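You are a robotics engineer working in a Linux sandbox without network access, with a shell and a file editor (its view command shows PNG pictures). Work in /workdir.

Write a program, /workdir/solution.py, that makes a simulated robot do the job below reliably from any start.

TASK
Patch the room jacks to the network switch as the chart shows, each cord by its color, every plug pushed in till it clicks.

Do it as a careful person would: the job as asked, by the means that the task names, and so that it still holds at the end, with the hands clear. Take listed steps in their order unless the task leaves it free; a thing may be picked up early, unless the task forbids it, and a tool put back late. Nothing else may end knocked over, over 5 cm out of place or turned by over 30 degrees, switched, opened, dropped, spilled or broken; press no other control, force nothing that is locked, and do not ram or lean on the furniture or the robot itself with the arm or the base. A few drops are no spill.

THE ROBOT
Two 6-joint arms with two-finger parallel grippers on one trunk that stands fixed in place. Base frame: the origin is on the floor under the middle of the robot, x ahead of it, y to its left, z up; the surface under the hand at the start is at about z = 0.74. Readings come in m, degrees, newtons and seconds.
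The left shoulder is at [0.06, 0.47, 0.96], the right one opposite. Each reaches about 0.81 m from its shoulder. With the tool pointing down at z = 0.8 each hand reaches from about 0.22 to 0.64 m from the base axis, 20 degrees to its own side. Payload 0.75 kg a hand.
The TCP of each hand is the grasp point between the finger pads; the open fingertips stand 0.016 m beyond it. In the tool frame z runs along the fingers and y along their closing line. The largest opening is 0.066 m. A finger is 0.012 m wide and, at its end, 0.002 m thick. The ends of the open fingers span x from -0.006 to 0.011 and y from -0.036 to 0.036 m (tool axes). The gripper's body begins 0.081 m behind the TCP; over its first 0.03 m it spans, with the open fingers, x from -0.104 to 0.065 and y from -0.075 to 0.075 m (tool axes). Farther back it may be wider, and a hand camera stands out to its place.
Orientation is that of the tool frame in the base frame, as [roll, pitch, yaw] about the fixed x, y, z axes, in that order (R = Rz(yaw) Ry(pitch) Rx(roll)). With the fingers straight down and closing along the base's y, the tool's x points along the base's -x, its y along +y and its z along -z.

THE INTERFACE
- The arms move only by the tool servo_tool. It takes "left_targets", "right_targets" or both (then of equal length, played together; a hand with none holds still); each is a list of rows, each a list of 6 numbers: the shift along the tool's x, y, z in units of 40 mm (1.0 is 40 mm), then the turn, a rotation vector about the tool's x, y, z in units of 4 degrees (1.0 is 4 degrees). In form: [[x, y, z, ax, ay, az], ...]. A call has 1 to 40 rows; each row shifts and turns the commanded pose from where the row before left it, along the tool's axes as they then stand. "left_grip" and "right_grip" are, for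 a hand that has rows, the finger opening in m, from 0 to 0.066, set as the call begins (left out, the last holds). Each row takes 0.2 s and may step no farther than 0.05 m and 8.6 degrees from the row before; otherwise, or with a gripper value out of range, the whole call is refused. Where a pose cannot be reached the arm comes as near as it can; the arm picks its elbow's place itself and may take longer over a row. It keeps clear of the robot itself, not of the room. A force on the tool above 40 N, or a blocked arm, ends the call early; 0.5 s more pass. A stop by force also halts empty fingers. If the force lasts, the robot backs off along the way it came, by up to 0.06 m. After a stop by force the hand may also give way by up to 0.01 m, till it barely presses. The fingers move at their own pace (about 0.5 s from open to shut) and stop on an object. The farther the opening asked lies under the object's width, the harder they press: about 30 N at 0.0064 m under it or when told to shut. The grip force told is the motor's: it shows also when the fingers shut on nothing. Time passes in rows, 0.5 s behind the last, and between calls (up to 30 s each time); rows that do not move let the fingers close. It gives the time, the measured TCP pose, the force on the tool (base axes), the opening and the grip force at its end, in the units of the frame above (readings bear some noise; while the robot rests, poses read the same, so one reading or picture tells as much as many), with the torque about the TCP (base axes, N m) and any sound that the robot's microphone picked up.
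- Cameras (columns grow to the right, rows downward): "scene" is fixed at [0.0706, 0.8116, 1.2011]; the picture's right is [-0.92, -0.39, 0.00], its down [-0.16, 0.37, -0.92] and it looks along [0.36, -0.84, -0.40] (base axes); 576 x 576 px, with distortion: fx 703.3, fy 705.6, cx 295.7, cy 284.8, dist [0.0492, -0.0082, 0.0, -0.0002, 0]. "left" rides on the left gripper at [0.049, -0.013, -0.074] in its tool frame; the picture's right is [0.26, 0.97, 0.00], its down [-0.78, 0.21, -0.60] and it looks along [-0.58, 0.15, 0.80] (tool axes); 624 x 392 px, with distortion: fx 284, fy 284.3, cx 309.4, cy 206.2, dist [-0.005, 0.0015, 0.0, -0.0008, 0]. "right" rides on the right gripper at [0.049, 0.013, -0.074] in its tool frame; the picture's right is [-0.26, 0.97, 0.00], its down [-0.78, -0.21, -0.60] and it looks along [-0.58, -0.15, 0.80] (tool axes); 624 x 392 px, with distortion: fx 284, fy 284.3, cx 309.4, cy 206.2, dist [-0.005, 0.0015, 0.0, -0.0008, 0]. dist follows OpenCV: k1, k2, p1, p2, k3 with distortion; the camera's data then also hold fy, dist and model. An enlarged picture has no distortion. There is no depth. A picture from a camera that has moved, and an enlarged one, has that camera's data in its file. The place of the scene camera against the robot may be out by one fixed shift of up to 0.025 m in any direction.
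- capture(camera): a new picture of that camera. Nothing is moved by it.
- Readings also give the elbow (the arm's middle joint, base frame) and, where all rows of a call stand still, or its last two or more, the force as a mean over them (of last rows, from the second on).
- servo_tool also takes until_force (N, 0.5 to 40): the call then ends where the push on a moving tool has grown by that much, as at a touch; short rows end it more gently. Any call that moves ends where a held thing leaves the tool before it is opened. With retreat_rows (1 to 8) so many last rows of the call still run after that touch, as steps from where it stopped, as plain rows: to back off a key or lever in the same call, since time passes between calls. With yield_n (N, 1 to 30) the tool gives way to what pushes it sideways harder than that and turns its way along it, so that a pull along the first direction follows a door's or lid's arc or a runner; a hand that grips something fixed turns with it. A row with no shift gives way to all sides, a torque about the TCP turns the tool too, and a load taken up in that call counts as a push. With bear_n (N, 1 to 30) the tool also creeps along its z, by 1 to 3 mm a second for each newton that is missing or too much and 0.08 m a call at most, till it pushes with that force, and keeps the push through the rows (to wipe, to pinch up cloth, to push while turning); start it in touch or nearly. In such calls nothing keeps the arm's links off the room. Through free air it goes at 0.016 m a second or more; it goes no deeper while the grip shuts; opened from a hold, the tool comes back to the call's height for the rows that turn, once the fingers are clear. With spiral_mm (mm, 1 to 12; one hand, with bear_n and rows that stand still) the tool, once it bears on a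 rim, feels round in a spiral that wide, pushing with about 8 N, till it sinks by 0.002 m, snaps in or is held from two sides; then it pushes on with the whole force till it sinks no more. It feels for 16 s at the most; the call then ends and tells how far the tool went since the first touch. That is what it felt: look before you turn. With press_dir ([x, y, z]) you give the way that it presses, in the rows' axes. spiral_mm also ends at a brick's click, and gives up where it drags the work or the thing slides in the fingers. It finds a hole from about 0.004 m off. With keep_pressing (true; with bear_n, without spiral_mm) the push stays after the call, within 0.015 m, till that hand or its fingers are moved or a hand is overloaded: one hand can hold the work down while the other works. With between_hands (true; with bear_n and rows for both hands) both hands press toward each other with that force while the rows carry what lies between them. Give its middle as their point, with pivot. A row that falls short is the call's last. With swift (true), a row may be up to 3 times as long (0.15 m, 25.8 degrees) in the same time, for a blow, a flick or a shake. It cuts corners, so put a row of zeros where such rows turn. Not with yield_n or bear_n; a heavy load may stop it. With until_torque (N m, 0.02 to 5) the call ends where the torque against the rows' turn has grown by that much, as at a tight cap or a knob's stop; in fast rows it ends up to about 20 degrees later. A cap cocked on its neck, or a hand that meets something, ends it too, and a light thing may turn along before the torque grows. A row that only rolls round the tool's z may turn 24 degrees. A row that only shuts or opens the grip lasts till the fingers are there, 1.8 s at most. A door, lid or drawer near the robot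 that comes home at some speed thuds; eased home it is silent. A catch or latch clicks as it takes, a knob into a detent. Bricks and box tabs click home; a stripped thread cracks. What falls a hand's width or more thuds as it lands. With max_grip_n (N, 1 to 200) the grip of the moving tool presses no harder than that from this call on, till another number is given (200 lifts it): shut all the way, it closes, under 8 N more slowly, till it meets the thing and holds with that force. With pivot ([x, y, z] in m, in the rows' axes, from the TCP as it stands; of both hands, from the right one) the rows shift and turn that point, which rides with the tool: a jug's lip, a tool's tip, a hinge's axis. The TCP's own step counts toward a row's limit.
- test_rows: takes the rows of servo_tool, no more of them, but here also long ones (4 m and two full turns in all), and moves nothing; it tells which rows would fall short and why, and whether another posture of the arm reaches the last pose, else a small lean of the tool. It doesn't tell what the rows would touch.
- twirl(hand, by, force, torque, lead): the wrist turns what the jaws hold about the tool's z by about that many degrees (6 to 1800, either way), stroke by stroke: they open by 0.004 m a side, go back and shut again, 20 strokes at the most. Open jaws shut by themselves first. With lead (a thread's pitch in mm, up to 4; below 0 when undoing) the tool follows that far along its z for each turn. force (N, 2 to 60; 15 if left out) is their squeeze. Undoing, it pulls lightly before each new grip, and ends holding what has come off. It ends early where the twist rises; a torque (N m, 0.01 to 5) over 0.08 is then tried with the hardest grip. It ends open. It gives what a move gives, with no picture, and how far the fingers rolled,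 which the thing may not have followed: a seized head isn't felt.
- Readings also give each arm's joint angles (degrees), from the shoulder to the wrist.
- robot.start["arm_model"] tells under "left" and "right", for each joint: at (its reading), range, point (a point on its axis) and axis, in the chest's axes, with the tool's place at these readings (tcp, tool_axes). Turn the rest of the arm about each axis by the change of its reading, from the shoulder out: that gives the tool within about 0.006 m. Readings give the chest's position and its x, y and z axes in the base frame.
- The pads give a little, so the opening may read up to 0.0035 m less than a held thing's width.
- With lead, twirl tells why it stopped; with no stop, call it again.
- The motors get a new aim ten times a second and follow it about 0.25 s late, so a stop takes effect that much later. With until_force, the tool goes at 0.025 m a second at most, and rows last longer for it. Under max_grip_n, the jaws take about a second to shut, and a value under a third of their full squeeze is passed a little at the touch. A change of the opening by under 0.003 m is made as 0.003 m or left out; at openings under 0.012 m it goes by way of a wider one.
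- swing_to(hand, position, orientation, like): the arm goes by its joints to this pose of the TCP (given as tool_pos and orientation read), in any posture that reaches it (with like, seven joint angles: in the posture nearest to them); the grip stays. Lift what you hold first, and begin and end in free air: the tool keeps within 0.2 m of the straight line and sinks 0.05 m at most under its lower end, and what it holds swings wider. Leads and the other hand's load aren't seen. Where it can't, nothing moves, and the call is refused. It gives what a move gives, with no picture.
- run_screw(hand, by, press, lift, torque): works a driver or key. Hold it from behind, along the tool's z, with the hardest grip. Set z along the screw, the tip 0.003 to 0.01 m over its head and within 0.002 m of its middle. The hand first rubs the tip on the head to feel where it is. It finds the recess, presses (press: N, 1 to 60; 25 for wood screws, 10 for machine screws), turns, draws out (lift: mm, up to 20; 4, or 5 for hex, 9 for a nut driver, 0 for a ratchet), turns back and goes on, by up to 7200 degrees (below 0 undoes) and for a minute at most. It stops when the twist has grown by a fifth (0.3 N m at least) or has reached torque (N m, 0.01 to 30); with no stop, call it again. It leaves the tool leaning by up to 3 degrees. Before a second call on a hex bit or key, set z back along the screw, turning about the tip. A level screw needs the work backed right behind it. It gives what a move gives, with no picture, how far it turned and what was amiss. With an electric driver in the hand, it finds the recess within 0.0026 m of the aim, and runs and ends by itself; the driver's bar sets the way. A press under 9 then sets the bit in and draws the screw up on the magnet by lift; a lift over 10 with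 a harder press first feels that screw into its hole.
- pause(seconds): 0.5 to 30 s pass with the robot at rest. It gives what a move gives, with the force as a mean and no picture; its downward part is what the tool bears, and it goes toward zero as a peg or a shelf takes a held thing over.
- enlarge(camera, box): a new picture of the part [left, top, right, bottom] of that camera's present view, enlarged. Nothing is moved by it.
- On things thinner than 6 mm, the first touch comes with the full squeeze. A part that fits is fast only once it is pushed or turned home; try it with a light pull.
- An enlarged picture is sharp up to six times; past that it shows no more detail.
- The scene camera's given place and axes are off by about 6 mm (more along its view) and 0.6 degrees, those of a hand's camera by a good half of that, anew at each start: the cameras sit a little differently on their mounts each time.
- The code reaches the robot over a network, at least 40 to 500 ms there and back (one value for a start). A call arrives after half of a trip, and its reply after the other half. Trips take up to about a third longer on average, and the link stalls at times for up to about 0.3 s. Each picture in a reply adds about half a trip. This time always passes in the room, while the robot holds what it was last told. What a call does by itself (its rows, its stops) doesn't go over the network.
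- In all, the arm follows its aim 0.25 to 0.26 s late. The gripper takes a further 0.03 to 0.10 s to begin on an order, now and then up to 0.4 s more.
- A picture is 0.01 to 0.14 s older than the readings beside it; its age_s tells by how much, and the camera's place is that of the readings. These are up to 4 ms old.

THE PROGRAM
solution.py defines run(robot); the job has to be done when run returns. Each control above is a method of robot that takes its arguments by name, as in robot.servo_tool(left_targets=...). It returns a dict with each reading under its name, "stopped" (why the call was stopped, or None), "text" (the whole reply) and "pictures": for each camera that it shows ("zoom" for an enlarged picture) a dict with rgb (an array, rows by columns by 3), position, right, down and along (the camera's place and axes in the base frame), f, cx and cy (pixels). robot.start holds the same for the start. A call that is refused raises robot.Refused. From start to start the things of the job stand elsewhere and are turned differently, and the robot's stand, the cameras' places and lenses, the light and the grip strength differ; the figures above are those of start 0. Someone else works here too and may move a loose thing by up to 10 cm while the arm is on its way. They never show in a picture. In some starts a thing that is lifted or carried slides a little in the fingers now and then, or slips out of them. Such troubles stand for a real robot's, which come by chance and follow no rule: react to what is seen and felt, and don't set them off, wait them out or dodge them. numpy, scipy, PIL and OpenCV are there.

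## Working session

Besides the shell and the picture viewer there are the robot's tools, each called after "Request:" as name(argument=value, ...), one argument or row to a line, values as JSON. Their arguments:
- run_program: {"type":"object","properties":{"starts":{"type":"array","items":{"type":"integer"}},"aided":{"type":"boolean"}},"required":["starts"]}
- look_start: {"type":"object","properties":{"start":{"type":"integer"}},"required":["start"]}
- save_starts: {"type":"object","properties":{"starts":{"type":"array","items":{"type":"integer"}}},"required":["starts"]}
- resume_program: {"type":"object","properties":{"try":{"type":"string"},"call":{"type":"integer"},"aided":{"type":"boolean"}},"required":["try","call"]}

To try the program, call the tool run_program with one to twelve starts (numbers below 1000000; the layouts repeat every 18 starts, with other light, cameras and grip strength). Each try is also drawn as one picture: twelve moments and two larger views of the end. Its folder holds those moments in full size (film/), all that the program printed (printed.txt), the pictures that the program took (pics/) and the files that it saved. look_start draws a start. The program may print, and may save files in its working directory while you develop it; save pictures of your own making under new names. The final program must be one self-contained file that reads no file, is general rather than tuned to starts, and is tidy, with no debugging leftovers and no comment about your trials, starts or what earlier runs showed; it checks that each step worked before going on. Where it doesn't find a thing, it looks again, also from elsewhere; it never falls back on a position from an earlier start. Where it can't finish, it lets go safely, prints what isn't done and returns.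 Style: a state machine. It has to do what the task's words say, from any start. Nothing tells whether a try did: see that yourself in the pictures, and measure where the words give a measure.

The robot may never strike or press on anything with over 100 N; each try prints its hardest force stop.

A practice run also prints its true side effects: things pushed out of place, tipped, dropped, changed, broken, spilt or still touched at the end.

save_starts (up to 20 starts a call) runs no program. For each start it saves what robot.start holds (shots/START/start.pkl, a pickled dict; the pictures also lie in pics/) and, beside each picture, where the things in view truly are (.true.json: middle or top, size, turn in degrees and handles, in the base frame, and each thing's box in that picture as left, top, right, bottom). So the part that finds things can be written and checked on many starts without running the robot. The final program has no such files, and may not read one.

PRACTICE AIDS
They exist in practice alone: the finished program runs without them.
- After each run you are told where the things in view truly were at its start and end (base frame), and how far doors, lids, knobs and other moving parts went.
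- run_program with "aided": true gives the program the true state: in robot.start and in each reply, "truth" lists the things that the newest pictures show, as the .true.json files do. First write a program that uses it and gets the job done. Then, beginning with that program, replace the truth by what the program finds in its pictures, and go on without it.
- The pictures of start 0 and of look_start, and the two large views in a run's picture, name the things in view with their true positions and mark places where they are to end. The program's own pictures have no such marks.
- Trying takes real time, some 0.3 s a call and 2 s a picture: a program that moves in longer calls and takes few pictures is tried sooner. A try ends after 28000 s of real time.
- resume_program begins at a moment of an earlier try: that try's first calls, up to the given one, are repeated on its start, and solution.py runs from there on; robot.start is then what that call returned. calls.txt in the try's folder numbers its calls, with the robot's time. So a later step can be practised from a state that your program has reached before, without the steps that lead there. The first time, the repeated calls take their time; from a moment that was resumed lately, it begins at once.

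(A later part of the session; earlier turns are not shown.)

View /workdir/tmp/m.png

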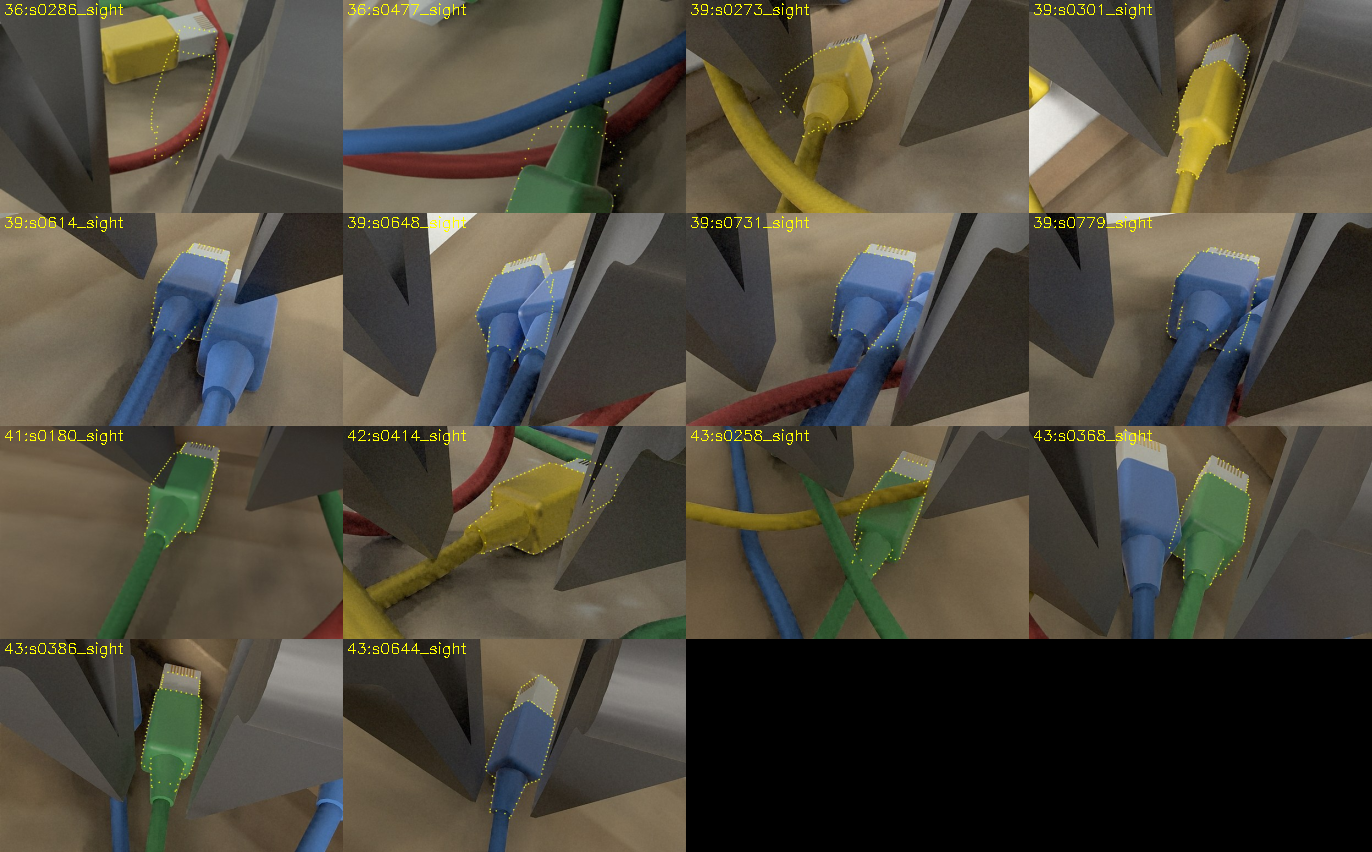

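```bash
cd /workdir && ls && ls src dev tmp && wc -l src/* && cat build.sh && cat src/10_geometry.py
```

```text
build.sh
dev
old
pics
runs
shots
solution.py
src
start0
tmp
dev:
__pycache__
base.py
dbg.py
e1.py
e10.py
e11.py
e12.py
e2.py
e3.py
e4.py
e5.py
e6.py
e7.py
e8.py
e9.py
geo.py
header.py
job.py
kin.py
lib3.py
main.py
plugfit0.py
reach.py
replay.py

src:
10_geometry.py
20_view.py
30_arm.py
40_plan.py
50_job.py

tmp:
D.pkl
a.png
b.png
ba.pkl
c.png
f.py
j.py
jj.py
k.py
keep22
l.sh
m.png
m.py
m1.png
o1.txt
o2.txt
p1.py
p2.py
p3.py
s.sh
scenes0.png
scenes1.png
scenes2.png
t1.py
t10.py
t11.py
t12.py
t13.py
t14.py
t15.py
t2.py
t20.py
t21.py
t3.py
t4.py
t5.py
t6.py
t7.py
t8.py
t9.py
u1.py
u2.py
u3.py
u4.py
u5.py
u6.py
v1.py
v2.py
v3.py
w1.py
w2.py
w3.py
w4.py
x1.py
x2.py
x3.py
  157 src/10_geometry.py
  664 src/20_view.py
  266 src/30_arm.py
  339 src/40_plan.py
  509 src/50_job.py
 1935 total
#!/bin/sh
# build.sh [footer]: with a footer a logging build, without one the final program
cd /workdir; cat dev/header.py src/*.py > dev/main.py
if [ -n "$1" ]; then cat dev/main.py $1 > solution.py; else cat src/*.py | grep -v '#D$' > solution.py; fi
import copy
import itertools
from collections import namedtuple

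import cv2
import numpy as np
from scipy.ndimage import gaussian_filter1d
from scipy.spatial.transform import Rotation

MM = 0.001
DEG = np.pi / 180
TABLE_Z = 0.74
COLOURS = ("blue", "red", "green", "yellow")

# Panel frame: origin on the front faces, midway along the row of jacks; x into the jacks, z up.
ROOM_JACKS = 175 * MM - 30 * MM * np.arange(6)
SWITCH_JACKS = -55 * MM - 30 * MM * np.arange(5)
JACK_Y = np.concatenate([ROOM_JACKS, SWITCH_JACKS])
JACK_HALF = np.array([6.5, 4.53]) * MM
JACK_Z = TABLE_Z + 50 * MM
ALL_JACKS = range(len(JACK_Y))
BOX_BOTTOM, BOX_TOP, BOX_DEPTH, BOX_MARGIN = -30.3 * MM, 39.5 * MM, 75 * MM, 23 * MM
PLATE = np.array([[-10 * MM, -210 * MM, TABLE_Z - JACK_Z], [85 * MM, 210 * MM, BOX_BOTTOM]])
SEATED_DEPTH = 11.8 * MM

# Plug frame: origin where the nose meets the boot; x toward the tip, z toward the contacts.
NOSE = np.array([[0, -6.02, -4.23], [13.17, 6.02, 4.23]]) * MM
BOOT = np.array([[-23.8, -7.0, -6.38], [0, 7.0, 6.38]]) * MM
CONE = np.array([[-36.4, -4.2, -4.2], [-23.8, 4.2, 4.2]]) * MM
CONE_RADII, CORD_RADIUS = np.array([2.87, 4.76]) * MM, 2.3 * MM
NOSE_ROUNDING, BOOT_ROUNDING = 0.54 * MM, 1.96 * MM
CONTACT_X, CONTACT_Y = np.array([8.92, 12.76]) * MM, np.linspace(-3.54, 3.54, 8) * MM

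PLUG_BODY = np.array([[CONE[0, 0], *BOOT[0, 1:]], [NOSE[1, 0], *BOOT[1, 1:]]])
LYING_Z = TABLE_Z + BOOT[1, 2]
CORD_SPAN = 0.31

# A finger in tool axes, y counted outward from its pad.
TIP_FRONT = np.array([0, -0.1, 16]) * MM
TIP_BACK = np.array([9.6, -0.1, 16]) * MM
BETWEEN_TIPS = (TIP_FRONT + TIP_BACK) / 2 * [1, 0, 1]
FINGER_RIDGE = np.array([-16, 4.4, -30]) * MM
FINGER_ROOT = np.array([-20, 6, -48]) * MM
FINGER_PARTS = (
    np.array([[0, -0.1, 16], [9.8, -0.1, 16], [10.2, 2.5, 16], [0, 2.5, 16], [-16, 4.4, -30],
              [20, 5.4, -30], [21, 24, -28], [-16, 24, -28]]) * MM,
    np.array([[-16, 4.4, -30], [20, 5.4, -30], [21, 33, -24], [-16, 33, -24], [-20, 6, -62],
              [20, 8.4, -62], [20, 52, -62], [-20, 52, -62], [20, 46, -34], [-20, 46, -34]]) * MM,
)


# ---------------------------------------------------------------- frames

def frame(position=(0, 0, 0), roll=0.0, pitch=0.0, yaw=0.0):
    """A 4 x 4 pose from a position and fixed-axis angles in degrees."""
    pose = np.eye(4)
    pose[:3, :3] = Rotation.from_euler("xyz", [roll, pitch, yaw], degrees=True).as_matrix()
    pose[:3, 3] = position
    return pose


def from_vector(vector):
    pose = np.eye(4)
    pose[:3, :3] = Rotation.from_rotvec(vector[3:]).as_matrix()
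    pose[:3, 3] = vector[:3]
    return pose


def to_vector(pose):
    return np.concatenate([pose[:3, 3], Rotation.from_matrix(pose[:3, :3]).as_rotvec()])


def inverse(pose):
    result = np.eye(4)
    result[:3, :3] = pose[:3, :3].T
    result[:3, 3] = -pose[:3, :3].T @ pose[:3, 3]
    return result


def apply(pose, points):
    return np.asarray(points) @ pose[:3, :3].T + pose[:3, 3]


def shifted(pose, shift):
    result = pose.copy()
    result[:3, 3] += shift
    return result


def unit(vectors):
    return vectors / (np.linalg.norm(vectors, axis=-1, keepdims=True) + 1e-12)


def heading(pose):
    return np.arctan2(pose[1, 0], pose[0, 0]) / DEG


def roll_of(pose):
    return np.arctan2(pose[2, 1], pose[2, 2]) / DEG


def wrap(degrees):
    return (degrees + 180) % 360 - 180


def ramp(values, low, high):
    return np.clip((values - low) / (high - low), 0, 1)


def grid(*axes):
    return np.stack(np.meshgrid(*axes, indexing="ij"), -1).reshape(-1, len(axes))


def corners(box):
    return grid(*np.asarray(box).T)


def slopes(function, place):
    """The function's derivatives by each coordinate of the place, one a row."""
    here = function(place)
    return np.array([(function(place + 1e-5 * axis) - here) / 1e-5 for axis in np.eye(len(place))])


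def spread(shift_mm, turn_degrees):
    """Standard deviations of a pose: three shifts, then three turns."""
    return np.concatenate([np.ones(3) * shift_mm * MM, np.ones(3) * turn_degrees * DEG])


def behind_box(eye, points, box):
    """Which points the box hides from the eye."""
    sight = points - eye + 1e-12
    near, far = (box[0] - eye) / sight, (box[1] - eye) / sight
    enter, leave = np.minimum(near, far).max(-1), np.maximum(near, far).min(-1)
    return (enter < leave) & (enter < 0.997) & (leave > 0)


def distance_to_box(points, box):
    """Each point's distance from the box; below 0 inside of it."""
    beyond = abs(points - box.mean(0)) - (box[1] - box[0]) / 2
    return np.linalg.norm(np.maximum(beyond, 0), axis=-1) + np.minimum(beyond.max(-1), 0)


def distance(first, second):
    return np.linalg.norm(first[:3, 3] - second[:3, 3])


def camera_pose(picture):
    u, _, v = np.linalg.svd(np.column_stack([picture["right"], picture["down"], picture["along"]]))
    pose = np.eye(4)
    pose[:3, :3], pose[:3, 3] = u @ v, picture["position"]
    return pose


def finger_points(points, side, opening):
    return (points + [0, opening / 2, 0]) * [1, side, 1]
```

```bash
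cd /workdir && cat src/20_view.py | head -420
```

```text
# ---------------------------------------------------------------- pictures

class View:
    """A hand camera's picture. It projects points that are given in that hand's tool frame."""

    def __init__(self, picture, mount, opening, cast=(0.0, 0.0)):
        self.matrix = np.array([[picture["f"], 0, picture["cx"]],
                                [0, picture.get("fy", picture["f"]), picture["cy"]], [0, 0, 1]])
        self.rgb = np.ascontiguousarray(picture["rgb"])
        if np.any(picture.get("dist", 0)):
            self.rgb = cv2.undistort(self.rgb, self.matrix, np.array(picture["dist"], float))
        self.size = np.array(self.rgb.shape[1::-1])
        self.focal, self.mount, self.opening = picture["f"], mount, opening
        smooth = cv2.GaussianBlur(self.rgb.astype(np.float32), (0, 0), 0.7) + 3
        self.tone = np.sqrt(smooth)
        self.bright = self.tone.max(2)
        self.warm = np.log(smooth[..., 0] / smooth[..., 1]) - np.float32(cast[0])
        self.sallow = np.log(smooth[..., 1] / smooth[..., 2]) - np.float32(cast[1])
        self.maps = {}
        self.clear = np.pad(np.ones(self.size[::-1] - 4, np.float32), 2)
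        self.hide(finger_points(part, side, opening) for side in (1, -1) for part in FINGER_PARTS)

    def hide(self, parts):
        """Marks what lies behind these convex parts (their corners in the tool frame) as out of sight."""
        mask = np.zeros(self.rgb.shape[:2], np.uint8)
        for part in parts:
            cv2.fillConvexPoly(mask, cv2.convexHull(self.project(part).round().astype(np.int32)), 1)
        margin = 2 * int(1 + 0.003 * self.focal) + 1
        self.clear = self.clear * (1 - cv2.dilate(mask, np.ones((margin, margin), np.uint8)))

    def finger_cast(self):
        """The camera's colour cast, as the black fingers show it."""
        inner = (cv2.erode(1 - self.clear, np.ones((25, 25), np.uint8)) > 0) & (self.bright < 9)
        red, green, blue = self.rgb[inner].mean(0) + 3
        return np.log(red / green), np.log(green / blue)

    def project(self, points):
        local = apply(inverse(self.mount), points)
        pixels = local[..., :2] / np.maximum(local[..., 2:], 4 * MM)
        return np.clip(pixels * np.diag(self.matrix)[:2] + self.matrix[:2, 2], -30000, 30000)

    def rays(self, pixels):
        flat = (np.asarray(pixels, float) - self.matrix[:2, 2]) / np.diag(self.matrix)[:2]
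        return np.concatenate([flat, np.ones_like(flat[..., :1])], -1) @ self.mount[:3, :3].T

    def eye(self, pose):
        """The camera's place in the frame of a thing whose pose in the tool frame is given."""
        return apply(inverse(pose), self.mount[:3, 3])

    def likeness(self, name):
        """How much each pixel has a cord's colour, a nose's grey or a finger's black (0 to 1)."""
        if name not in self.maps:
            warm, sallow = self.warm, self.sallow
            hue = np.hypot(warm + 0.03, sallow + 0.02)
            self.maps[name] = {
                "red": lambda: ramp(warm, 0.3, 0.55) * ramp(sallow, 0.55, 0.4),
                "green": lambda: ramp(warm, -0.05, -0.25) * ramp(sallow, 0.05, 0.2),
                "blue": lambda: ramp(warm + sallow, -0.2, -0.5) * ramp(sallow, -0.05, -0.2),
                "yellow": lambda: ramp(sallow, 0.45, 0.7) * ramp(abs(warm - 0.15), 0.3, 0.2),
                "grey": lambda: ramp(hue, 0.26, 0.13) * ramp(self.bright, 6.0, 7.5),
                "black": lambda: ramp(hue, 0.3, 0.17) * ramp(self.bright, 9.0, 7.5),
            }[name]().astype(np.float32)
        return self.maps[name]

    def cords(self, colours):
        """1 where the picture shows something of these colours that is as thick as a cord."""
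        coloured = np.maximum.reduce([self.likeness(colour) for colour in colours]) > 0.5
        size = 2 * int(0.5 + 0.004 * self.focal) + 1
        return cv2.morphologyEx(coloured.astype(np.uint8), cv2.MORPH_OPEN, np.ones((size, size), np.uint8)).astype(np.float32)

    def of_colour(self, colour):
        """This view with what lies behind cords of other colours out of sight."""
        view = copy.copy(self)
        view.clear = self.clear * (1 - cv2.dilate(self.cords(set(COLOURS) - {colour}), np.ones((3, 3), np.uint8)))
        return view


def sample(image, pixels):
    """The image's values at any array of pixel places; 0 outside of it."""
    flat = pixels.reshape(-1, 2).astype(np.float32)
    padded = np.zeros((-(-max(len(flat), 1) // 1024) * 1024, 2), np.float32)
    padded[:len(flat)] = flat
    values = cv2.remap(image, padded.reshape(-1, 1024, 2), None, cv2.INTER_LINEAR)
    return values.reshape(-1, *image.shape[2:])[:len(flat)].reshape(*pixels.shape[:-1], *image.shape[2:])


class Edges:
    """Points on a model's edges and the way to recognise them in an image.

    kind: "step" (the image rises outward), "line" (a ridge) or "any" (a change of colour).
    """

    def __init__(self, points, tangents, outward, image, kind, least, masked=True):
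        self.points, self.tangents, self.outward = points, tangents, outward
        self.image, self.kind, self.least, self.masked = image, kind, least, masked

    def normals(self, view, pose):
        pixels = view.project(apply(pose, self.points))
        along = view.project(apply(pose, self.points + 0.1 * MM * self.tangents)) - pixels
        away = view.project(apply(pose, self.points + 0.1 * MM * self.outward)) - pixels
        normals = unit(along[:, ::-1] * [1, -1])
        return pixels, normals * np.where((normals * away).sum(1) < 0, -1, 1)[:, None]

    def search(self, view, pose, reach):
        """Looks across each edge for its place in the image: points, pixels and normals found."""
        pixels, normals = self.normals(view, pose)
        radius = max(2.0, reach * view.focal / np.linalg.norm(self.points - view.eye(pose), axis=1).mean())
        steps = np.arange(-radius - 2, radius + 2.01, 0.5)
        places = pixels[:, None] + steps[:, None] * normals[:, None]
        sideways = normals[:, None, ::-1] * [1, -1]
        profile = sum(sample(self.image, places + k * sideways) for k in (-1.5, 0, 1.5)) / 3
        if self.kind == "line":
            response = -8 * gaussian_filter1d(profile, 2.0, axis=1, order=2)
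        else:
            response = 2 * gaussian_filter1d(profile, 1.4, axis=1, order=1)
        if self.kind == "any":
            response = np.linalg.norm(response, axis=2)
        usable = sample(view.clear if self.masked else np.ones_like(view.clear), places) > 0.99
        peak = np.zeros_like(usable)
        peak[:, 1:-1] = (response[:, 1:-1] >= response[:, :-2]) & (response[:, 1:-1] > response[:, 2:])
        rating = response * peak * usable * (abs(steps) <= radius) * (1 - 0.5 * (steps / (radius + 2)) ** 2)
        best = rating.argmax(1).clip(1, len(steps) - 2)
        before, at, after = (response[np.arange(len(best)), best + k] for k in (-1, 0, 1))
        offset = steps[best] + 0.25 * (before - after) / np.minimum(before - 2 * at + after, -1e-9)
        expected = usable[:, len(steps) // 2]
        found = expected & (rating.max(1) > self.least)
        return self.points[found], (pixels + offset[:, None] * normals)[found], normals[found], expected.sum()


def straight_edges(segments, spacing):
    """Points, tangents and outward directions along (start, end, outward) segments."""
    points, tangents, outward = [], [], []
    for start, end, out in segments:
        start, end = np.asarray(start), np.asarray(end)
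        count = max(3, int(np.linalg.norm(end - start) / spacing))
        points.append(start + (np.arange(count)[:, None] + 1) / (count + 1) * (end - start))
        tangents.append(np.tile(unit(end - start), (count, 1)))
        outward.append(np.tile(out, (count, 1)))
    return np.vstack(points), np.vstack(tangents), np.vstack(outward)


def fit_pose(views, outline, pose, deviations, reaches_mm, prior=None):
    """Fits a thing's pose in the tool frame to its edges.

    outline(view, pose) lists the Edges to look for. Returns the pose, the share of the expected
    edge points that were found where the pose puts them, and their number.
    """
    prior = pose if prior is None else prior
    good = expected = 0
    for reach in reaches_mm:
        matches = [(view, *edges.search(view, pose, reach * MM))
                   for view in views for edges in outline(view, pose) if len(edges.points)]
        expected = sum(match[4] for match in matches)
        for _ in range(4):
            normal = np.diag(deviations ** -2.0)
            gradient = normal @ to_vector(inverse(prior) @ pose)
            good = 0
            for view, points, pixels, normals, _count in matches:
                to_camera = inverse(view.mount) @ pose
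                local = apply(to_camera, points)
                depth = np.maximum(local[:, 2:], 4 * MM)
                error = ((view.project(apply(pose, points)) - pixels) * normals).sum(1)
                lever = np.hstack([normals, -(normals * local[:, :2]).sum(1, keepdims=True) / depth])
                lever = lever * view.focal / depth @ to_camera[:3, :3]
                jacobian = np.hstack([lever, np.cross(points, lever)])
                scale = np.maximum(0.5, 0.25 * reach * MM * view.focal / depth[:, 0])
                weight = 0.5 / (scale ** 2 + error ** 2) * (abs(error) < 6 * scale)
                normal += jacobian.T @ (jacobian * weight[:, None])
                gradient += jacobian.T @ (weight * error)
                good += (abs(error) < np.maximum(1.0, 0.15 * MM * view.focal / depth[:, 0])).sum()
            pose = pose @ from_vector(-np.linalg.solve(normal, gradient))
    return pose, good / max(expected, 1), good


def best_shift(view, edges, pose, shifts):
    """Of the shifts (in the thing's frame), the one that lays its step edges best on the image's."""
    pixels, normals = edges.normals(view, pose)
    scale = view.focal / np.linalg.norm(edges.points - view.eye(pose), axis=1).mean()
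    blur = max(0.8, 0.3 * MM * scale)
    smooth = cv2.GaussianBlur(edges.image, (0, 0), blur)
    slope = np.dstack(np.gradient(smooth)[::-1]) * (blur + 0.7)
    if edges.masked:
        slope = slope * view.clear[..., None]
    near = (abs(pixels - view.size / 2) < view.size / 2 + abs(shifts).max() * scale).all(1)
    places = view.project(apply(pose, edges.points[near] + shifts[:, None]))
    rating = np.clip((sample(slope.astype(np.float32), places) * normals[near]).sum(2) / edges.least, -1, 2).sum(1)
    return pose @ frame(shifts[rating.argmax()])


# ---------------------------------------------------------------- fingers

def finger_edges(view, image, least):
    segments = []
    for side in (1, -1):
        front, back, ridge = finger_points(np.array([TIP_FRONT, TIP_BACK, FINGER_RIDGE]), side, view.opening)
        segments += [(front, back, (0, -side, 0.3)), (front, (front + ridge) / 2, (0, -side, 0))]
    return Edges(*straight_edges(segments, 0.8 * MM), image, "step", least, masked=False)


def fit_fingers(views):
    """Where the pictures show the fingers against where the mount puts them: a pose, and its quality."""
    shifts = grid(*[np.arange(-14, 14.1, 1.0) * MM] * 3)
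    rating = np.zeros(len(shifts))
    for view in views:
        inside, outside = [], []
        for side in (1, -1):
            inside.append(finger_points(np.array([[1.5, 0.5, 15], [8.5, 0.7, 15], [5, 0.8, 14], [-1, 2, 9], [-3, 2.5, 3],
                                                  [10, 3, 9], [11, 6, 3]]) * MM, side, view.opening))
            outside.append(finger_points(np.array([[0, -1.5, 16], [5, -1.5, 16], [9.6, -1.5, 16], [-2.5, -1, 9],
                                                   [-4.5, -0.5, 3], [12, 0, 17.5], [14.5, 4, 15], [16, 8, 11]]) * MM,
                                         side, view.opening))
        for points, sign in ((np.vstack(inside), 1), (np.vstack(outside), -1)):
            rating += sign * sample(view.likeness("black"), view.project(points + shifts[:, None])).mean(1)
    pose = frame(shifts[(rating - np.linalg.norm(shifts, axis=1)).argmax()])
    pose, _, _ = fit_pose(views, lambda view, _: [finger_edges(view, -view.likeness("black"), 0.08)],
                          pose, spread(5, 0.1), (2.0, 1.0))
    pose, share, _ = fit_pose(views, lambda view, _: [finger_edges(view, view.bright, 0.1)],
                              pose, spread(2, 0.35), (0.6, 0.3, 0.2))
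    return pose, share


# ---------------------------------------------------------------- panel

def jack_corners(jack):
    half = JACK_HALF * [[1, -1], [-1, -1], [-1, 1], [1, 1]]
    return np.column_stack([np.zeros(4), JACK_Y[jack] + half[:, 0], half[:, 1]])


def box_of(jacks):
    return np.array([[0, jacks[-1] - BOX_MARGIN, BOX_BOTTOM], [BOX_DEPTH, jacks[0] + BOX_MARGIN, BOX_TOP]])


def jack_edges(view, jacks, spacing=1.0 * MM):
    segments = []
    for jack in jacks:
        quad = jack_corners(jack)
        segments += [(quad[k], quad[(k + 1) % 4], out)
                     for k, out in enumerate([(0, 0, -1), (0, -1, 0), (0, 0, 1), (0, 1, 0)])]
    return Edges(*straight_edges(segments, spacing), view.bright, "step", 0.35)


def panel_outline(view, empty_jacks):
    """The openings of the empty jacks, the lines between the jacks and the boxes' lower edges."""
    found = [jack_edges(view, empty_jacks)]
    for row, sign, lines in ((ROOM_JACKS, -1, ROOM_JACKS[1:] + 15 * MM), (SWITCH_JACKS, 1, SWITCH_JACKS[1:] + 15 * MM)):
        upright = [((0, y, -10 * MM), (0, y, 31 * MM), (0, 1, 0)) for y in lines]
        found.append(Edges(*straight_edges(upright, 2 * MM), sign * view.tone[..., 1], "line", 0.15))
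        lower = [((0, row[0] + 18 * MM, BOX_BOTTOM), (0, row[-1] - 18 * MM, BOX_BOTTOM), (0, 0, 1))]
        found.append(Edges(*straight_edges(lower, 4 * MM), view.tone[..., 2], "step", 0.25))
    return found


def jack_outline(jack, empty_jacks):
    """The panel's outline in the frame of one of its jacks."""
    def outline(view, _):
        found = panel_outline(view, empty_jacks)
        for edges in found:
            edges.points = edges.points - [0, JACK_Y[jack], 0]
        return found
    return outline


def match_jack(view, pose, wide):
    """The jack's pose, shifted along the face onto a dark opening with a light rim, and its rating (up to 1)."""
    edges = jack_edges(view, [0], 1.5 * MM)
    rim = edges.points - [0, JACK_Y[0], 0] + 0.5 * MM * edges.outward
    inside = grid([0], np.linspace(-5.7, 5.7, 7), np.linspace(-3.7, 3.7, 5)) * MM
    steps = np.arange(-wide, wide + 0.1 * MM, 0.5 * MM)
    shifts = grid([0], steps, steps)
    rim, inside = (view.project(apply(pose, points + shifts[:, None])) for points in (rim, inside))
    rim_clear, inside_clear = (sample(view.clear, pixels) > 0.99 for pixels in (rim, inside))
    dark = np.sort(sample(view.bright, inside) * inside_clear, axis=1)[:, -2:].mean(1, keepdims=True)
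    light = ramp(sample(view.bright, rim) / np.maximum(dark, 1), 1.0, 1.35) * rim_clear * (inside_clear.mean(1, keepdims=True) > 0.25)
    rating = light.sum(1) / np.maximum(rim_clear.sum(1), 0.6 * rim.shape[1])
    best = (rating + 0.1 * light.mean(1) - 5 * np.linalg.norm(shifts, axis=1)).argmax()
    return pose @ frame(shifts[best]), rating[best]


def middle_in_sight(view, pose):
    """The middle of the jacks that the view shows, in the panel's frame."""
    jacks = JACK_Y[:, None] * [0, 1, 0]
    return np.average(jacks, axis=0, weights=sample(view.clear, view.project(apply(pose, jacks))) + 1e-6)


def dark_spots(view, tool):
    """Where dark spots of a jack's size and shape lie, if they are at the jacks' height (base frame)."""
    eye, places = apply(tool, view.mount[:3, 3]), []
    for level in (4.5, 5.2, 6.0, 7.0, 8.0, 9.5):
        _, _, stats, centres = cv2.connectedComponentsWithStats((view.bright < level).astype(np.uint8), connectivity=4)
        for (_, _, width, height, area), centre in zip(stats[1:], centres[1:]):
            ray = view.rays(centre) @ tool[:3, :3].T
            if area < 12 or area < 0.5 * width * height or ray[2] > -0.15 or ray[0] < 0.2:
                continue
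            place = eye + ray * (JACK_Z - eye[2]) / ray[2]
            opening = view.project(apply(inverse(tool), place + jack_corners(0) - [0, JACK_Y[0], 0]))
            if (0.45 < area / cv2.contourArea(opening.astype(np.float32)) < 1.7
                    and all(np.linalg.norm(place - other) > 5 * MM for other in places)):
                places.append(place)
    return np.array(places)


def even_rows(places):
    """The longest rows of places that are spaced like jacks, each from left to right."""
    rows = []
    for first, second in itertools.permutations(range(len(places)), 2):
        step = places[second] - places[first]
        if 22 * MM < np.linalg.norm(step) < 40 * MM and -step[1] > abs(step[0]):
            row = [first, second]
            while True:
                distances = np.linalg.norm(places - (2 * places[row[-1]] - places[row[-2]]), axis=1)
                if distances.min() > 5 * MM:
                    break
                row.append(distances.argmin())
            rows.append(row)
    return [places[row] for row in rows if len(row) >= 3 and not any(set(row) < set(other) for other in rows)]


def panel_from_row(view, tool, places, row):
    """The panel's pose in the tool frame, given that the places are those of a row of its jacks."""
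    eye = apply(tool, view.mount[:3, 3])
    step = (places[-1] - places[0]) / (len(row) - 1)
    middle = eye + (places.mean(0) - eye) * 30 * MM / np.linalg.norm(step)
    pose = inverse(tool) @ frame(middle, yaw=np.arctan2(step[0], -step[1]) / DEG) @ frame((0, -row.mean(), 0))
    model = np.column_stack([0 * row, row, 0 * row])
    pixels = view.project(apply(inverse(tool), places))
    weights = 1 / spread(30, (4, 4, 20))

    def misfit(change):
        return np.concatenate([(view.project(apply(pose @ from_vector(change), model)) - pixels).ravel(), change * weights])

    for _ in range(5):
        pose = pose @ from_vector(-np.linalg.lstsq(slopes(misfit, np.zeros(6)).T, misfit(np.zeros(6)), rcond=None)[0])
    return pose


def dark_jacks(view, pose):
    """For each jack: 1 if it shows as a dark opening, -1 if it doesn't, 0 if it is out of sight."""
    offsets = np.array([[0, 0, 0], [0, 3, 0], [0, -3, 0], [0, 10.5, 0], [0, -10.5, 0], [0, 0, -9]]) * MM
    pixels = view.project(apply(pose, JACK_Y[:, None, None] * [0, 1, 0] + offsets))
    bright = sample(view.bright, pixels)
    dark = bright[:, :3].max(1) < 0.8 * np.median(bright[:, 3:], axis=1)
    return np.where(dark, 1, -1) * (sample(view.clear, pixels).min(1) > 0.99)


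def search_panel(view, tool):
    """The panel's pose in the tool frame if the view shows enough of its jacks, else None."""
    best = (6, None)
    for places in even_rows(dark_spots(view, tool)):
        below = view.project(apply(inverse(tool), places - [0, 0, 13 * MM]))
        row = SWITCH_JACKS if sample(view.likeness("blue"), below).mean() > 0.5 else ROOM_JACKS
        for first in range(len(row) - len(places) + 1):
            pose = panel_from_row(view, tool, places, row[first:first + len(places)])
            pose, share, _ = fit_pose([view], lambda view, _: panel_outline(view, range(len(JACK_Y))),
                                      pose, spread(15, 4), (3, 2, 1.2, 0.6, 0.3))
            jacks = dark_jacks(view, pose)
            rating = jacks.sum() + share
            note("   panel?", len(places), first, rpy(tool @ pose), round(share, 2), jacks)  #D
            if share > 0.6 and rating > best[0] and (jacks < 0).sum() <= 1:
                best = (rating, pose)
    return best[1]


# ---------------------------------------------------------------- plugs

LEAST_CONTACT_CONTRAST = 0.008


def box_outline(eye, box, rounding, spacing):
    """The outline of a rounded box as the eye sees it: points, tangents and outward directions."""
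    inner, segments = box + [[rounding], [-rounding]], []
    for along, first_side, second_side in itertools.product(range(3), (0, 1), (0, 1)):
        i, j = (along + 1) % 3, (along + 2) % 3
        start, end = inner[0].copy(), inner[1].copy()
        start[i] = end[i] = inner[first_side, i]
        start[j] = end[j] = inner[second_side, j]
        sight = eye - start
        sign_i, sign_j = 2 * first_side - 1, 2 * second_side - 1
        if (sign_i * sight[i] > 0) == (sign_j * sight[j] > 0):
            continue
        out = np.zeros(3)
        out[i], out[j] = sight[j], -sight[i]
        out = unit(out) * np.sign(out[i] * sign_i + out[j] * sign_j)
        segments.append((start + rounding * out, end + rounding * out, out))
    return straight_edges(segments, spacing)


def corner_outline(eye, box, rounding):
    """The arcs at a rounded box's corners, as box_outline gives its sides."""
    inner = box + [[rounding], [-rounding]]
    sight = unit(eye - box.mean(0))
    first = unit(np.cross(sight, [0.3, 0.5, 0.8]))
    angles = np.arange(0, 360, 18)[:, None] * DEG
    outward = np.cos(angles) * first + np.sin(angles) * np.cross(sight, first)
    centres = np.where(outward > 0, inner[1], inner[0])
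    sights = unit(eye - centres)
    outward = unit(outward - sights * (outward * sights).sum(1, keepdims=True))
    valid = (np.where(outward > 0, inner[1], inner[0]) == centres).all(1)
    return [part[valid] for part in (centres + rounding * outward, np.cross(sights, outward), outward)]


def cone_outline(eye, spacing):
    """The sides of the cone behind the boot, and the rim of its end where that faces the eye."""
    out = unit(np.cross([1, 0, 0], eye))
    sides = straight_edges([([CONE[0, 0], 0, 0] + sign * out * CONE_RADII[0], [CONE[1, 0], 0, 0] + sign * out * CONE_RADII[1],
                             sign * out) for sign in (1, -1)], spacing)
    angles = np.linspace(-80, 80, int(7 * MM / spacing) if eye[0] < CONE[0, 0] else 0)[:, None] * DEG
    radial = np.sin(angles) * out + np.cos(angles) * np.cross(out, [1, 0, 0])
    rim = [CONE[0, 0], 0, 0] + CONE_RADII[0] * radial, np.cross([1, 0, 0], radial), radial
    return [np.vstack(parts) for parts in zip(sides, rim)]


def contact_outline():
    top, segments = NOSE[1, 2], []
    for y in CONTACT_Y:
        segments += [((CONTACT_X[0], y + side * 0.25 * MM, top), (CONTACT_X[1], y + side * 0.25 * MM, top), (0, side, 0))
                     for side in (1, -1)]
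        segments.append(((CONTACT_X[0], y - 0.1 * MM, top), (CONTACT_X[0], y + 0.1 * MM, top), (-1, 0, 0)))
    return straight_edges(segments, 2 * MM)
```

```bash
cd /workdir && sed -n 420,664p src/20_view.py
```

```text
def unhidden(eye, outline):
    """The part of an outline that the plug itself doesn't hide from the eye."""
    ray = outline[0][:, None] + unit(eye - outline[0])[:, None] * np.arange(0.7, 30, 1.0)[:, None] * MM
    hidden = np.zeros(ray.shape[:2], bool)
    for box, rounding in ((BOOT, BOOT_ROUNDING), (NOSE, NOSE_ROUNDING)):
        beyond = abs(ray - box.mean(0)) - (box[1] - box[0]) / 2 + rounding
        hidden |= np.linalg.norm(np.maximum(beyond, 0), axis=2) < rounding - 0.1 * MM
    radius = np.interp(ray[..., 0], CONE[:, 0], CONE_RADII, left=CORD_RADIUS, right=0)
    hidden |= np.linalg.norm(ray[..., 1:], axis=2) < radius - 0.2 * MM
    return [part[~hidden.any(1)] for part in outline]


def plug_outlines(eye, spacing):
    """The visible outlines of the boot and of the nose."""
    nose = box_outline(eye, NOSE, NOSE_ROUNDING, spacing)
    return (unhidden(eye, box_outline(eye, BOOT, BOOT_ROUNDING, spacing)),
            unhidden(eye, [part[nose[0][:, 0] > 1 * MM] for part in nose]))


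def plug_by_colour(colour):
    def outline(view, pose):
        boot, nose = plug_outlines(view.eye(pose), 1.0 * MM)
        return [Edges(*boot, -view.likeness(colour), "step", 0.05), Edges(*nose, -view.likeness("grey"), "step", 0.05)]
    return outline


def plug_by_contrast(masked, depth=0.0):
    """All edges of a plug whose nose may be this deep in a jack."""
    def outline(view, pose):
        eye = view.eye(pose)
        boot, nose = plug_outlines(eye, 0.8 * MM)
        parts = [boot, unhidden(eye, cone_outline(eye, 1.0 * MM)), unhidden(eye, corner_outline(eye, BOOT, BOOT_ROUNDING))]
        edges = [Edges(*part, view.tone, "any", 0.1, masked) for part in parts + [nose] * (depth < 1.5 * MM)]
        if view.focal * MM > 6 * np.linalg.norm(eye) and eye[2] > BOOT[1, 2] and depth < 1.5 * MM:
            edges.append(Edges(*unhidden(eye, contact_outline()), view.tone[..., 2], "step", 0.1, masked))
        return edges
    return outline


def rate_plug(view, colour, pose, shifts):
    """How well a plug explains the picture (up to 1) at the pose, moved by each of the shifts (tool axes)."""
    eye = view.eye(pose)
    boot, nose = plug_outlines(eye, 3.5 * MM)
    in_boot = grid([-20, -14, -8, -3], [-4.5, 0, 4.5], [-3, 5]) * MM
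    in_nose = grid([2, 5, 8, 11], [-4, 0, 4], [-2, 4]) * MM
    in_cone = grid([-34, -31, -28, -25], [-1, 1], [1]) * MM
    off_boot, off_nose = boot[0] + 2.2 * MM * boot[2], nose[0] + 2.2 * MM * nose[2]
    parts = ((in_boot[~behind_box(eye, in_boot, NOSE)], colour, 0.4),
             (in_nose[~behind_box(eye, in_nose, BOOT)], "grey", 0.45),
             (in_cone, colour, 0.15),
             (off_boot[~behind_box(eye, off_boot, CONE)], colour, -0.45),
             (off_nose, colour, -0.1), (off_nose, "grey", -0.15))
    rating = np.zeros(len(shifts))
    for points, name, weight in parts:
        if len(points):
            pixels = view.project(apply(pose, points) + shifts[:, None])
            clear = sample(view.clear, pixels)
            rating += weight * (sample(view.likeness(name), pixels) * clear).sum(1) / np.maximum(clear.sum(1), 0.55 * len(points))
    return rating


def shift_onto_plug(view, colour, pose, wide):
    """The pose, shifted by up to that much to where a plug explains the picture best, and its rating."""
    shifts = grid(*[np.linspace(-wide, wide, 9)] * 3)
    rating = rate_plug(view, colour, pose, shifts)
    best = (rating - np.linalg.norm(shifts, axis=1)).argmax()
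    return shifted(pose, shifts[best]), rating[best]


def shows_boot(view, colour, pose):
    """Whether the view shows a boot of the colour at about that pose."""
    boot = apply(pose, grid([-21, -17, -13, -9, -5], [-5, 0, 5], [5]) * MM)
    pixels = view.project(boot + grid(*[np.linspace(-4, 4, 5) * MM] * 3)[:, None])
    return sample(view.likeness(colour) * view.clear, pixels).mean(1).max() > 0.7


def match_plug(view, tool, colour, place, headings):
    """The best pose (tool frame) of a plug that lies with its boot near the place, and its rating."""
    to_tool = inverse(tool)
    sight = apply(to_tool, place) - view.mount[:3, 3]
    across = unit(np.cross(sight, to_tool[:3, 2] + [0.01, 0.02, 0]))
    axes = np.array([across, unit(np.cross(sight, across)), unit(sight)])
    steep = max(0.3, -unit(sight) @ to_tool[:3, 2])
    shifts = grid(np.arange(-6, 6.1, 2), np.arange(-6, 6.1, 2), np.array([-10, 0, 10]) / steep) * MM @ axes
    best = (-1.0, None)
    for yaw in headings:
        pose = to_tool @ frame(place, yaw=yaw) @ frame((-BOOT[:, 0].mean(), 0, 0))
        rating = rate_plug(view, colour, pose, shifts)
        if rating.max() > best[0]:
            best = (rating.max(), shifted(pose, shifts[rating.argmax()]))
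    return best[1], best[0]


def fit_plug(view, starts, deviations, masked=True, depth=0.0):
    """The best fit of a plug (tool frame) from several start poses, and the share of its outline that fits."""
    best = (starts[0], 0.0)
    for start in starts:
        pose, share, count = fit_pose([view], plug_by_contrast(masked, depth), start, deviations, (1.2, 0.7, 0.4, 0.25, 0.25), starts[0])
        best = max(best, (pose, share * min(1.0, count / 40)), key=lambda fit: fit[1])
        if best[1] > 0.8:
            break
    return best


def contact_contrast(view, pose):
    """How strongly the contacts' stripes show on the top of the nose; None if that isn't in sight."""
    across = np.linspace(-4, 4, 49) * MM
    points = grid(np.linspace(9.6, 12.2, 5) * MM, across, [NOSE[1, 2]])
    eye, pixels = view.eye(pose), view.project(apply(pose, points))
    hidden = behind_box(eye, points, BOOT) | (sample(view.clear, pixels) < 0.5)
    stripe = np.linalg.norm(pixels[6] - pixels[0])
    if eye[2] < 0.3 * np.linalg.norm(eye) or stripe < 3.5 or hidden.mean() > 0.6:
        return None
    tone = sample(view.tone[..., 2], pixels).reshape(5, -1)
    window = np.hanning(len(across)) * ~hidden.reshape(5, -1)
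    mean = (tone * window).sum() / window.sum()
    waves = np.exp(2j * np.pi * across / (CONTACT_Y[1] - CONTACT_Y[0]))
    return 2 * abs(((tone - mean) * window * waves).sum(1)).sum() / window.sum() / mean


def right_way_round(view, pose):
    """The outline of a plug is the same upside down; its contacts tell which way it lies."""
    flipped = pose @ frame(roll=180)
    top, bottom = contact_contrast(view, pose), contact_contrast(view, flipped)
    return flipped if (top is not None and top < LEAST_CONTACT_CONTRAST) or (bottom or 0) > LEAST_CONTACT_CONTRAST else pose


def fit_lying_plug(view, colour, pose, rolls):
    """The pose of a plug that may lie rolled from the given pose, and the share of its outline that fits."""
    best = (pose, 0.0)
    for roll in rolls:
        start, deviations = pose @ frame(roll=roll), spread(5, (10 if roll else 5, 5, 12))
        rough, _, _ = fit_pose([view], plug_by_colour(colour), start, deviations, (3, 2, 1))
        fit, share = fit_plug(view, [rough, start] + [rough @ frame((x * MM, 0, 0)) for x in (-2, 2)], deviations)
        if share > best[1] + 0.08 * (roll != 0):
            best = (fit, share)
        if best[1] > 0.75:
            break
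    return best


def fit_held_plug(view, pose, depth=0.0):
    """The plug may have slid between the pads, or swivelled about them."""
    pivot = frame(apply(inverse(pose), BETWEEN_TIPS) * [1, 0, 1])
    changes = sorted(itertools.product((0, -2, 2), (0, -2, 2), (0, -7, 7, -15, 15)), key=lambda c: abs(c[0]) + abs(c[1]) + abs(c[2]) / 4)
    starts = [pose @ pivot @ frame((x * MM, 0, z * MM), pitch=pitch) @ inverse(pivot) for x, z, pitch in changes]
    return fit_plug(view, starts, spread((3, 0.7, 3), (2, 8, 2)), masked=False, depth=depth)


def boot_places(view, tool, colour, middle, half_size):
    """Places on the table, within the given rectangle, where the colour lies thicker than a cord."""
    xs, ys = (np.arange(m - h, m + h, MM) for m, h in zip(middle, half_size))
    points = grid(xs, ys, [TABLE_Z + BOOT[1, 2]]).reshape(len(xs), len(ys), 3)
    seen = sample(view.likeness(colour) * view.clear, view.project(apply(inverse(tool), points)))
    thick = cv2.GaussianBlur(seen, (0, 0), 4.5)
    peaks = np.argwhere((thick == cv2.dilate(thick, np.ones((13, 13), np.uint8))) & (thick > 0.5))
    places = []
    for index in sorted(map(tuple, peaks), key=lambda at: -thick[at]):
        if all(np.linalg.norm(points[index] - other) > 7 * MM for other in places):
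            places.append(points[index])
    return places


def levelled(pose):
    """A plug's pose with the boot where it is, but neither rolled nor pitched."""
    return frame(apply(pose, BOOT.mean(0)), yaw=heading(pose)) @ frame(-BOOT.mean(0))


# ---------------------------------------------------------------- chart

# The plane behind the panel in which the chart is sought (panel frame), and the chart's layout in its own units.
CHART_AREA = np.array([[0.245, -0.42, -0.03], [0.245, 0.42, 0.2]])
CHART_LINE, CHART_ROW, CHART_CELLS, CHART_CELL_HEIGHT = 160, 36, ((-98, -6), (175, 258)), 27


def lettering(view, pixels):
    """The shape of the word at this grid of pixel places: its ink scaled to one size, and its width by its height.
    None if it isn't all in sight."""
    if sample(view.clear, pixels).min() < 0.99:
        return None
    tone = sample(view.tone[..., 0], pixels)
    ink = abs(tone - np.median(tone))
    ink /= np.percentile(ink, 98) + 1e-6
    _, _, stats, _ = cv2.connectedComponentsWithStats((ink > 0.55).astype(np.uint8))
    rows, columns = ink.shape
    letters = np.array([(x, y, x + w, y + h) for x, y, w, h, _ in stats[1:]
                        if 0.22 * rows < h < 0.99 * rows and x > 0 and x + w < columns])
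    if not len(letters):
        return None
    (left, top), (right, bottom) = letters[:, :2].min(0), letters[:, 2:].max(0)
    shape = cv2.GaussianBlur(cv2.resize(ink[top:bottom, left:right], (48, 20), interpolation=cv2.INTER_AREA), (0, 0), 0.8)
    return unit((shape - shape.mean()).ravel()), (right - left) / (bottom - top)


def jack_label(view, panel, jack):
    across, up = np.linspace(14.6, -14.6, 117) * MM + JACK_Y[jack], np.linspace(33, 13, 80) * MM
    return lettering(view, view.project(apply(panel, grid([0], across, up))).reshape(117, 80, 2).swapaxes(0, 1))


def level_lines(mask):
    """The long, thin and nearly level lines in a mask of 1 mm a pixel, each as its two ends."""
    thick = cv2.dilate(cv2.morphologyEx(mask, cv2.MORPH_OPEN, np.ones((13, 3), np.uint8)), np.ones((3, 3), np.uint8))
    count, labels, stats, _ = cv2.connectedComponentsWithStats(mask & ~thick)
    lines = []
    for label in range(1, count):
        if stats[label, 2] > max(70, 3 * stats[label, 3]):
            rows, columns = np.nonzero(labels == label)
            ends = np.array([columns.min(), columns.max()])
            lines.append(np.column_stack([ends, np.polyval(np.polyfit(columns, rows, 1), ends)]))
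    return lines


def chart_cells(view, panel):
    """The lettering of the chart's cells that are in sight, by the colour of their line and its end (0 is the left one)."""
    def pixels_of(places):
        wall = CHART_AREA[1] - np.concatenate([0 * places[..., :1], places], -1) * MM
        return view.project(apply(panel, wall))

    def whole(line):
        return sample(view.clear, pixels_of(line + [[-10, 0], [10, 0]])).min() > 0.99

    width, height = np.diff(CHART_AREA, axis=0)[0, 1:] / MM
    wall = pixels_of(np.stack(np.meshgrid(np.arange(width), np.arange(height)), -1))
    masks = [(sample(view.likeness(colour) * view.clear, wall) > 0.3).astype(np.uint8) for colour in COLOURS]
    for lines in map(np.array, itertools.product(*[filter(whole, level_lines(mask)) for mask in masks])):
        ranks = lines[:, 0, 1].argsort().argsort()
        ends = np.array([(x, rank * CHART_ROW) for rank in ranks for x in (0, CHART_LINE)], float)
        mapping, _ = cv2.findHomography(ends, lines.reshape(-1, 2))
        if mapping is None or abs(cv2.perspectiveTransform(ends[None], mapping) - lines.reshape(-1, 2)).max() > 5:
            continue
        cells = {}
        for (colour, rank), (end, span) in itertools.product(zip(COLOURS, ranks), enumerate(CHART_CELLS)):
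            down = rank * CHART_ROW + np.arange(-CHART_CELL_HEIGHT / 2, CHART_CELL_HEIGHT / 2, 0.5)
            cell = np.stack(np.meshgrid(np.arange(*span, 0.5), down), -1)
            cells[colour, end] = lettering(view, pixels_of(cv2.perspectiveTransform(cell, mapping)))
        return {key: word for key, word in cells.items() if word}
    return {}


def same_word(word, labels):
    """The key of the label that clearly reads like the word, or None."""
    ratings = sorted((word[0] @ shape - 0.5 * abs(np.log(word[1] / ratio)), key) for key, (shape, ratio) in labels.items())
    note("   word", [(round(float(r), 2), k) for r, k in ratings[-2:]])  #D
    return ratings[-1][1] if ratings[-1][0] > max(0.65, ratings[-2][0] + 0.12) else None
```

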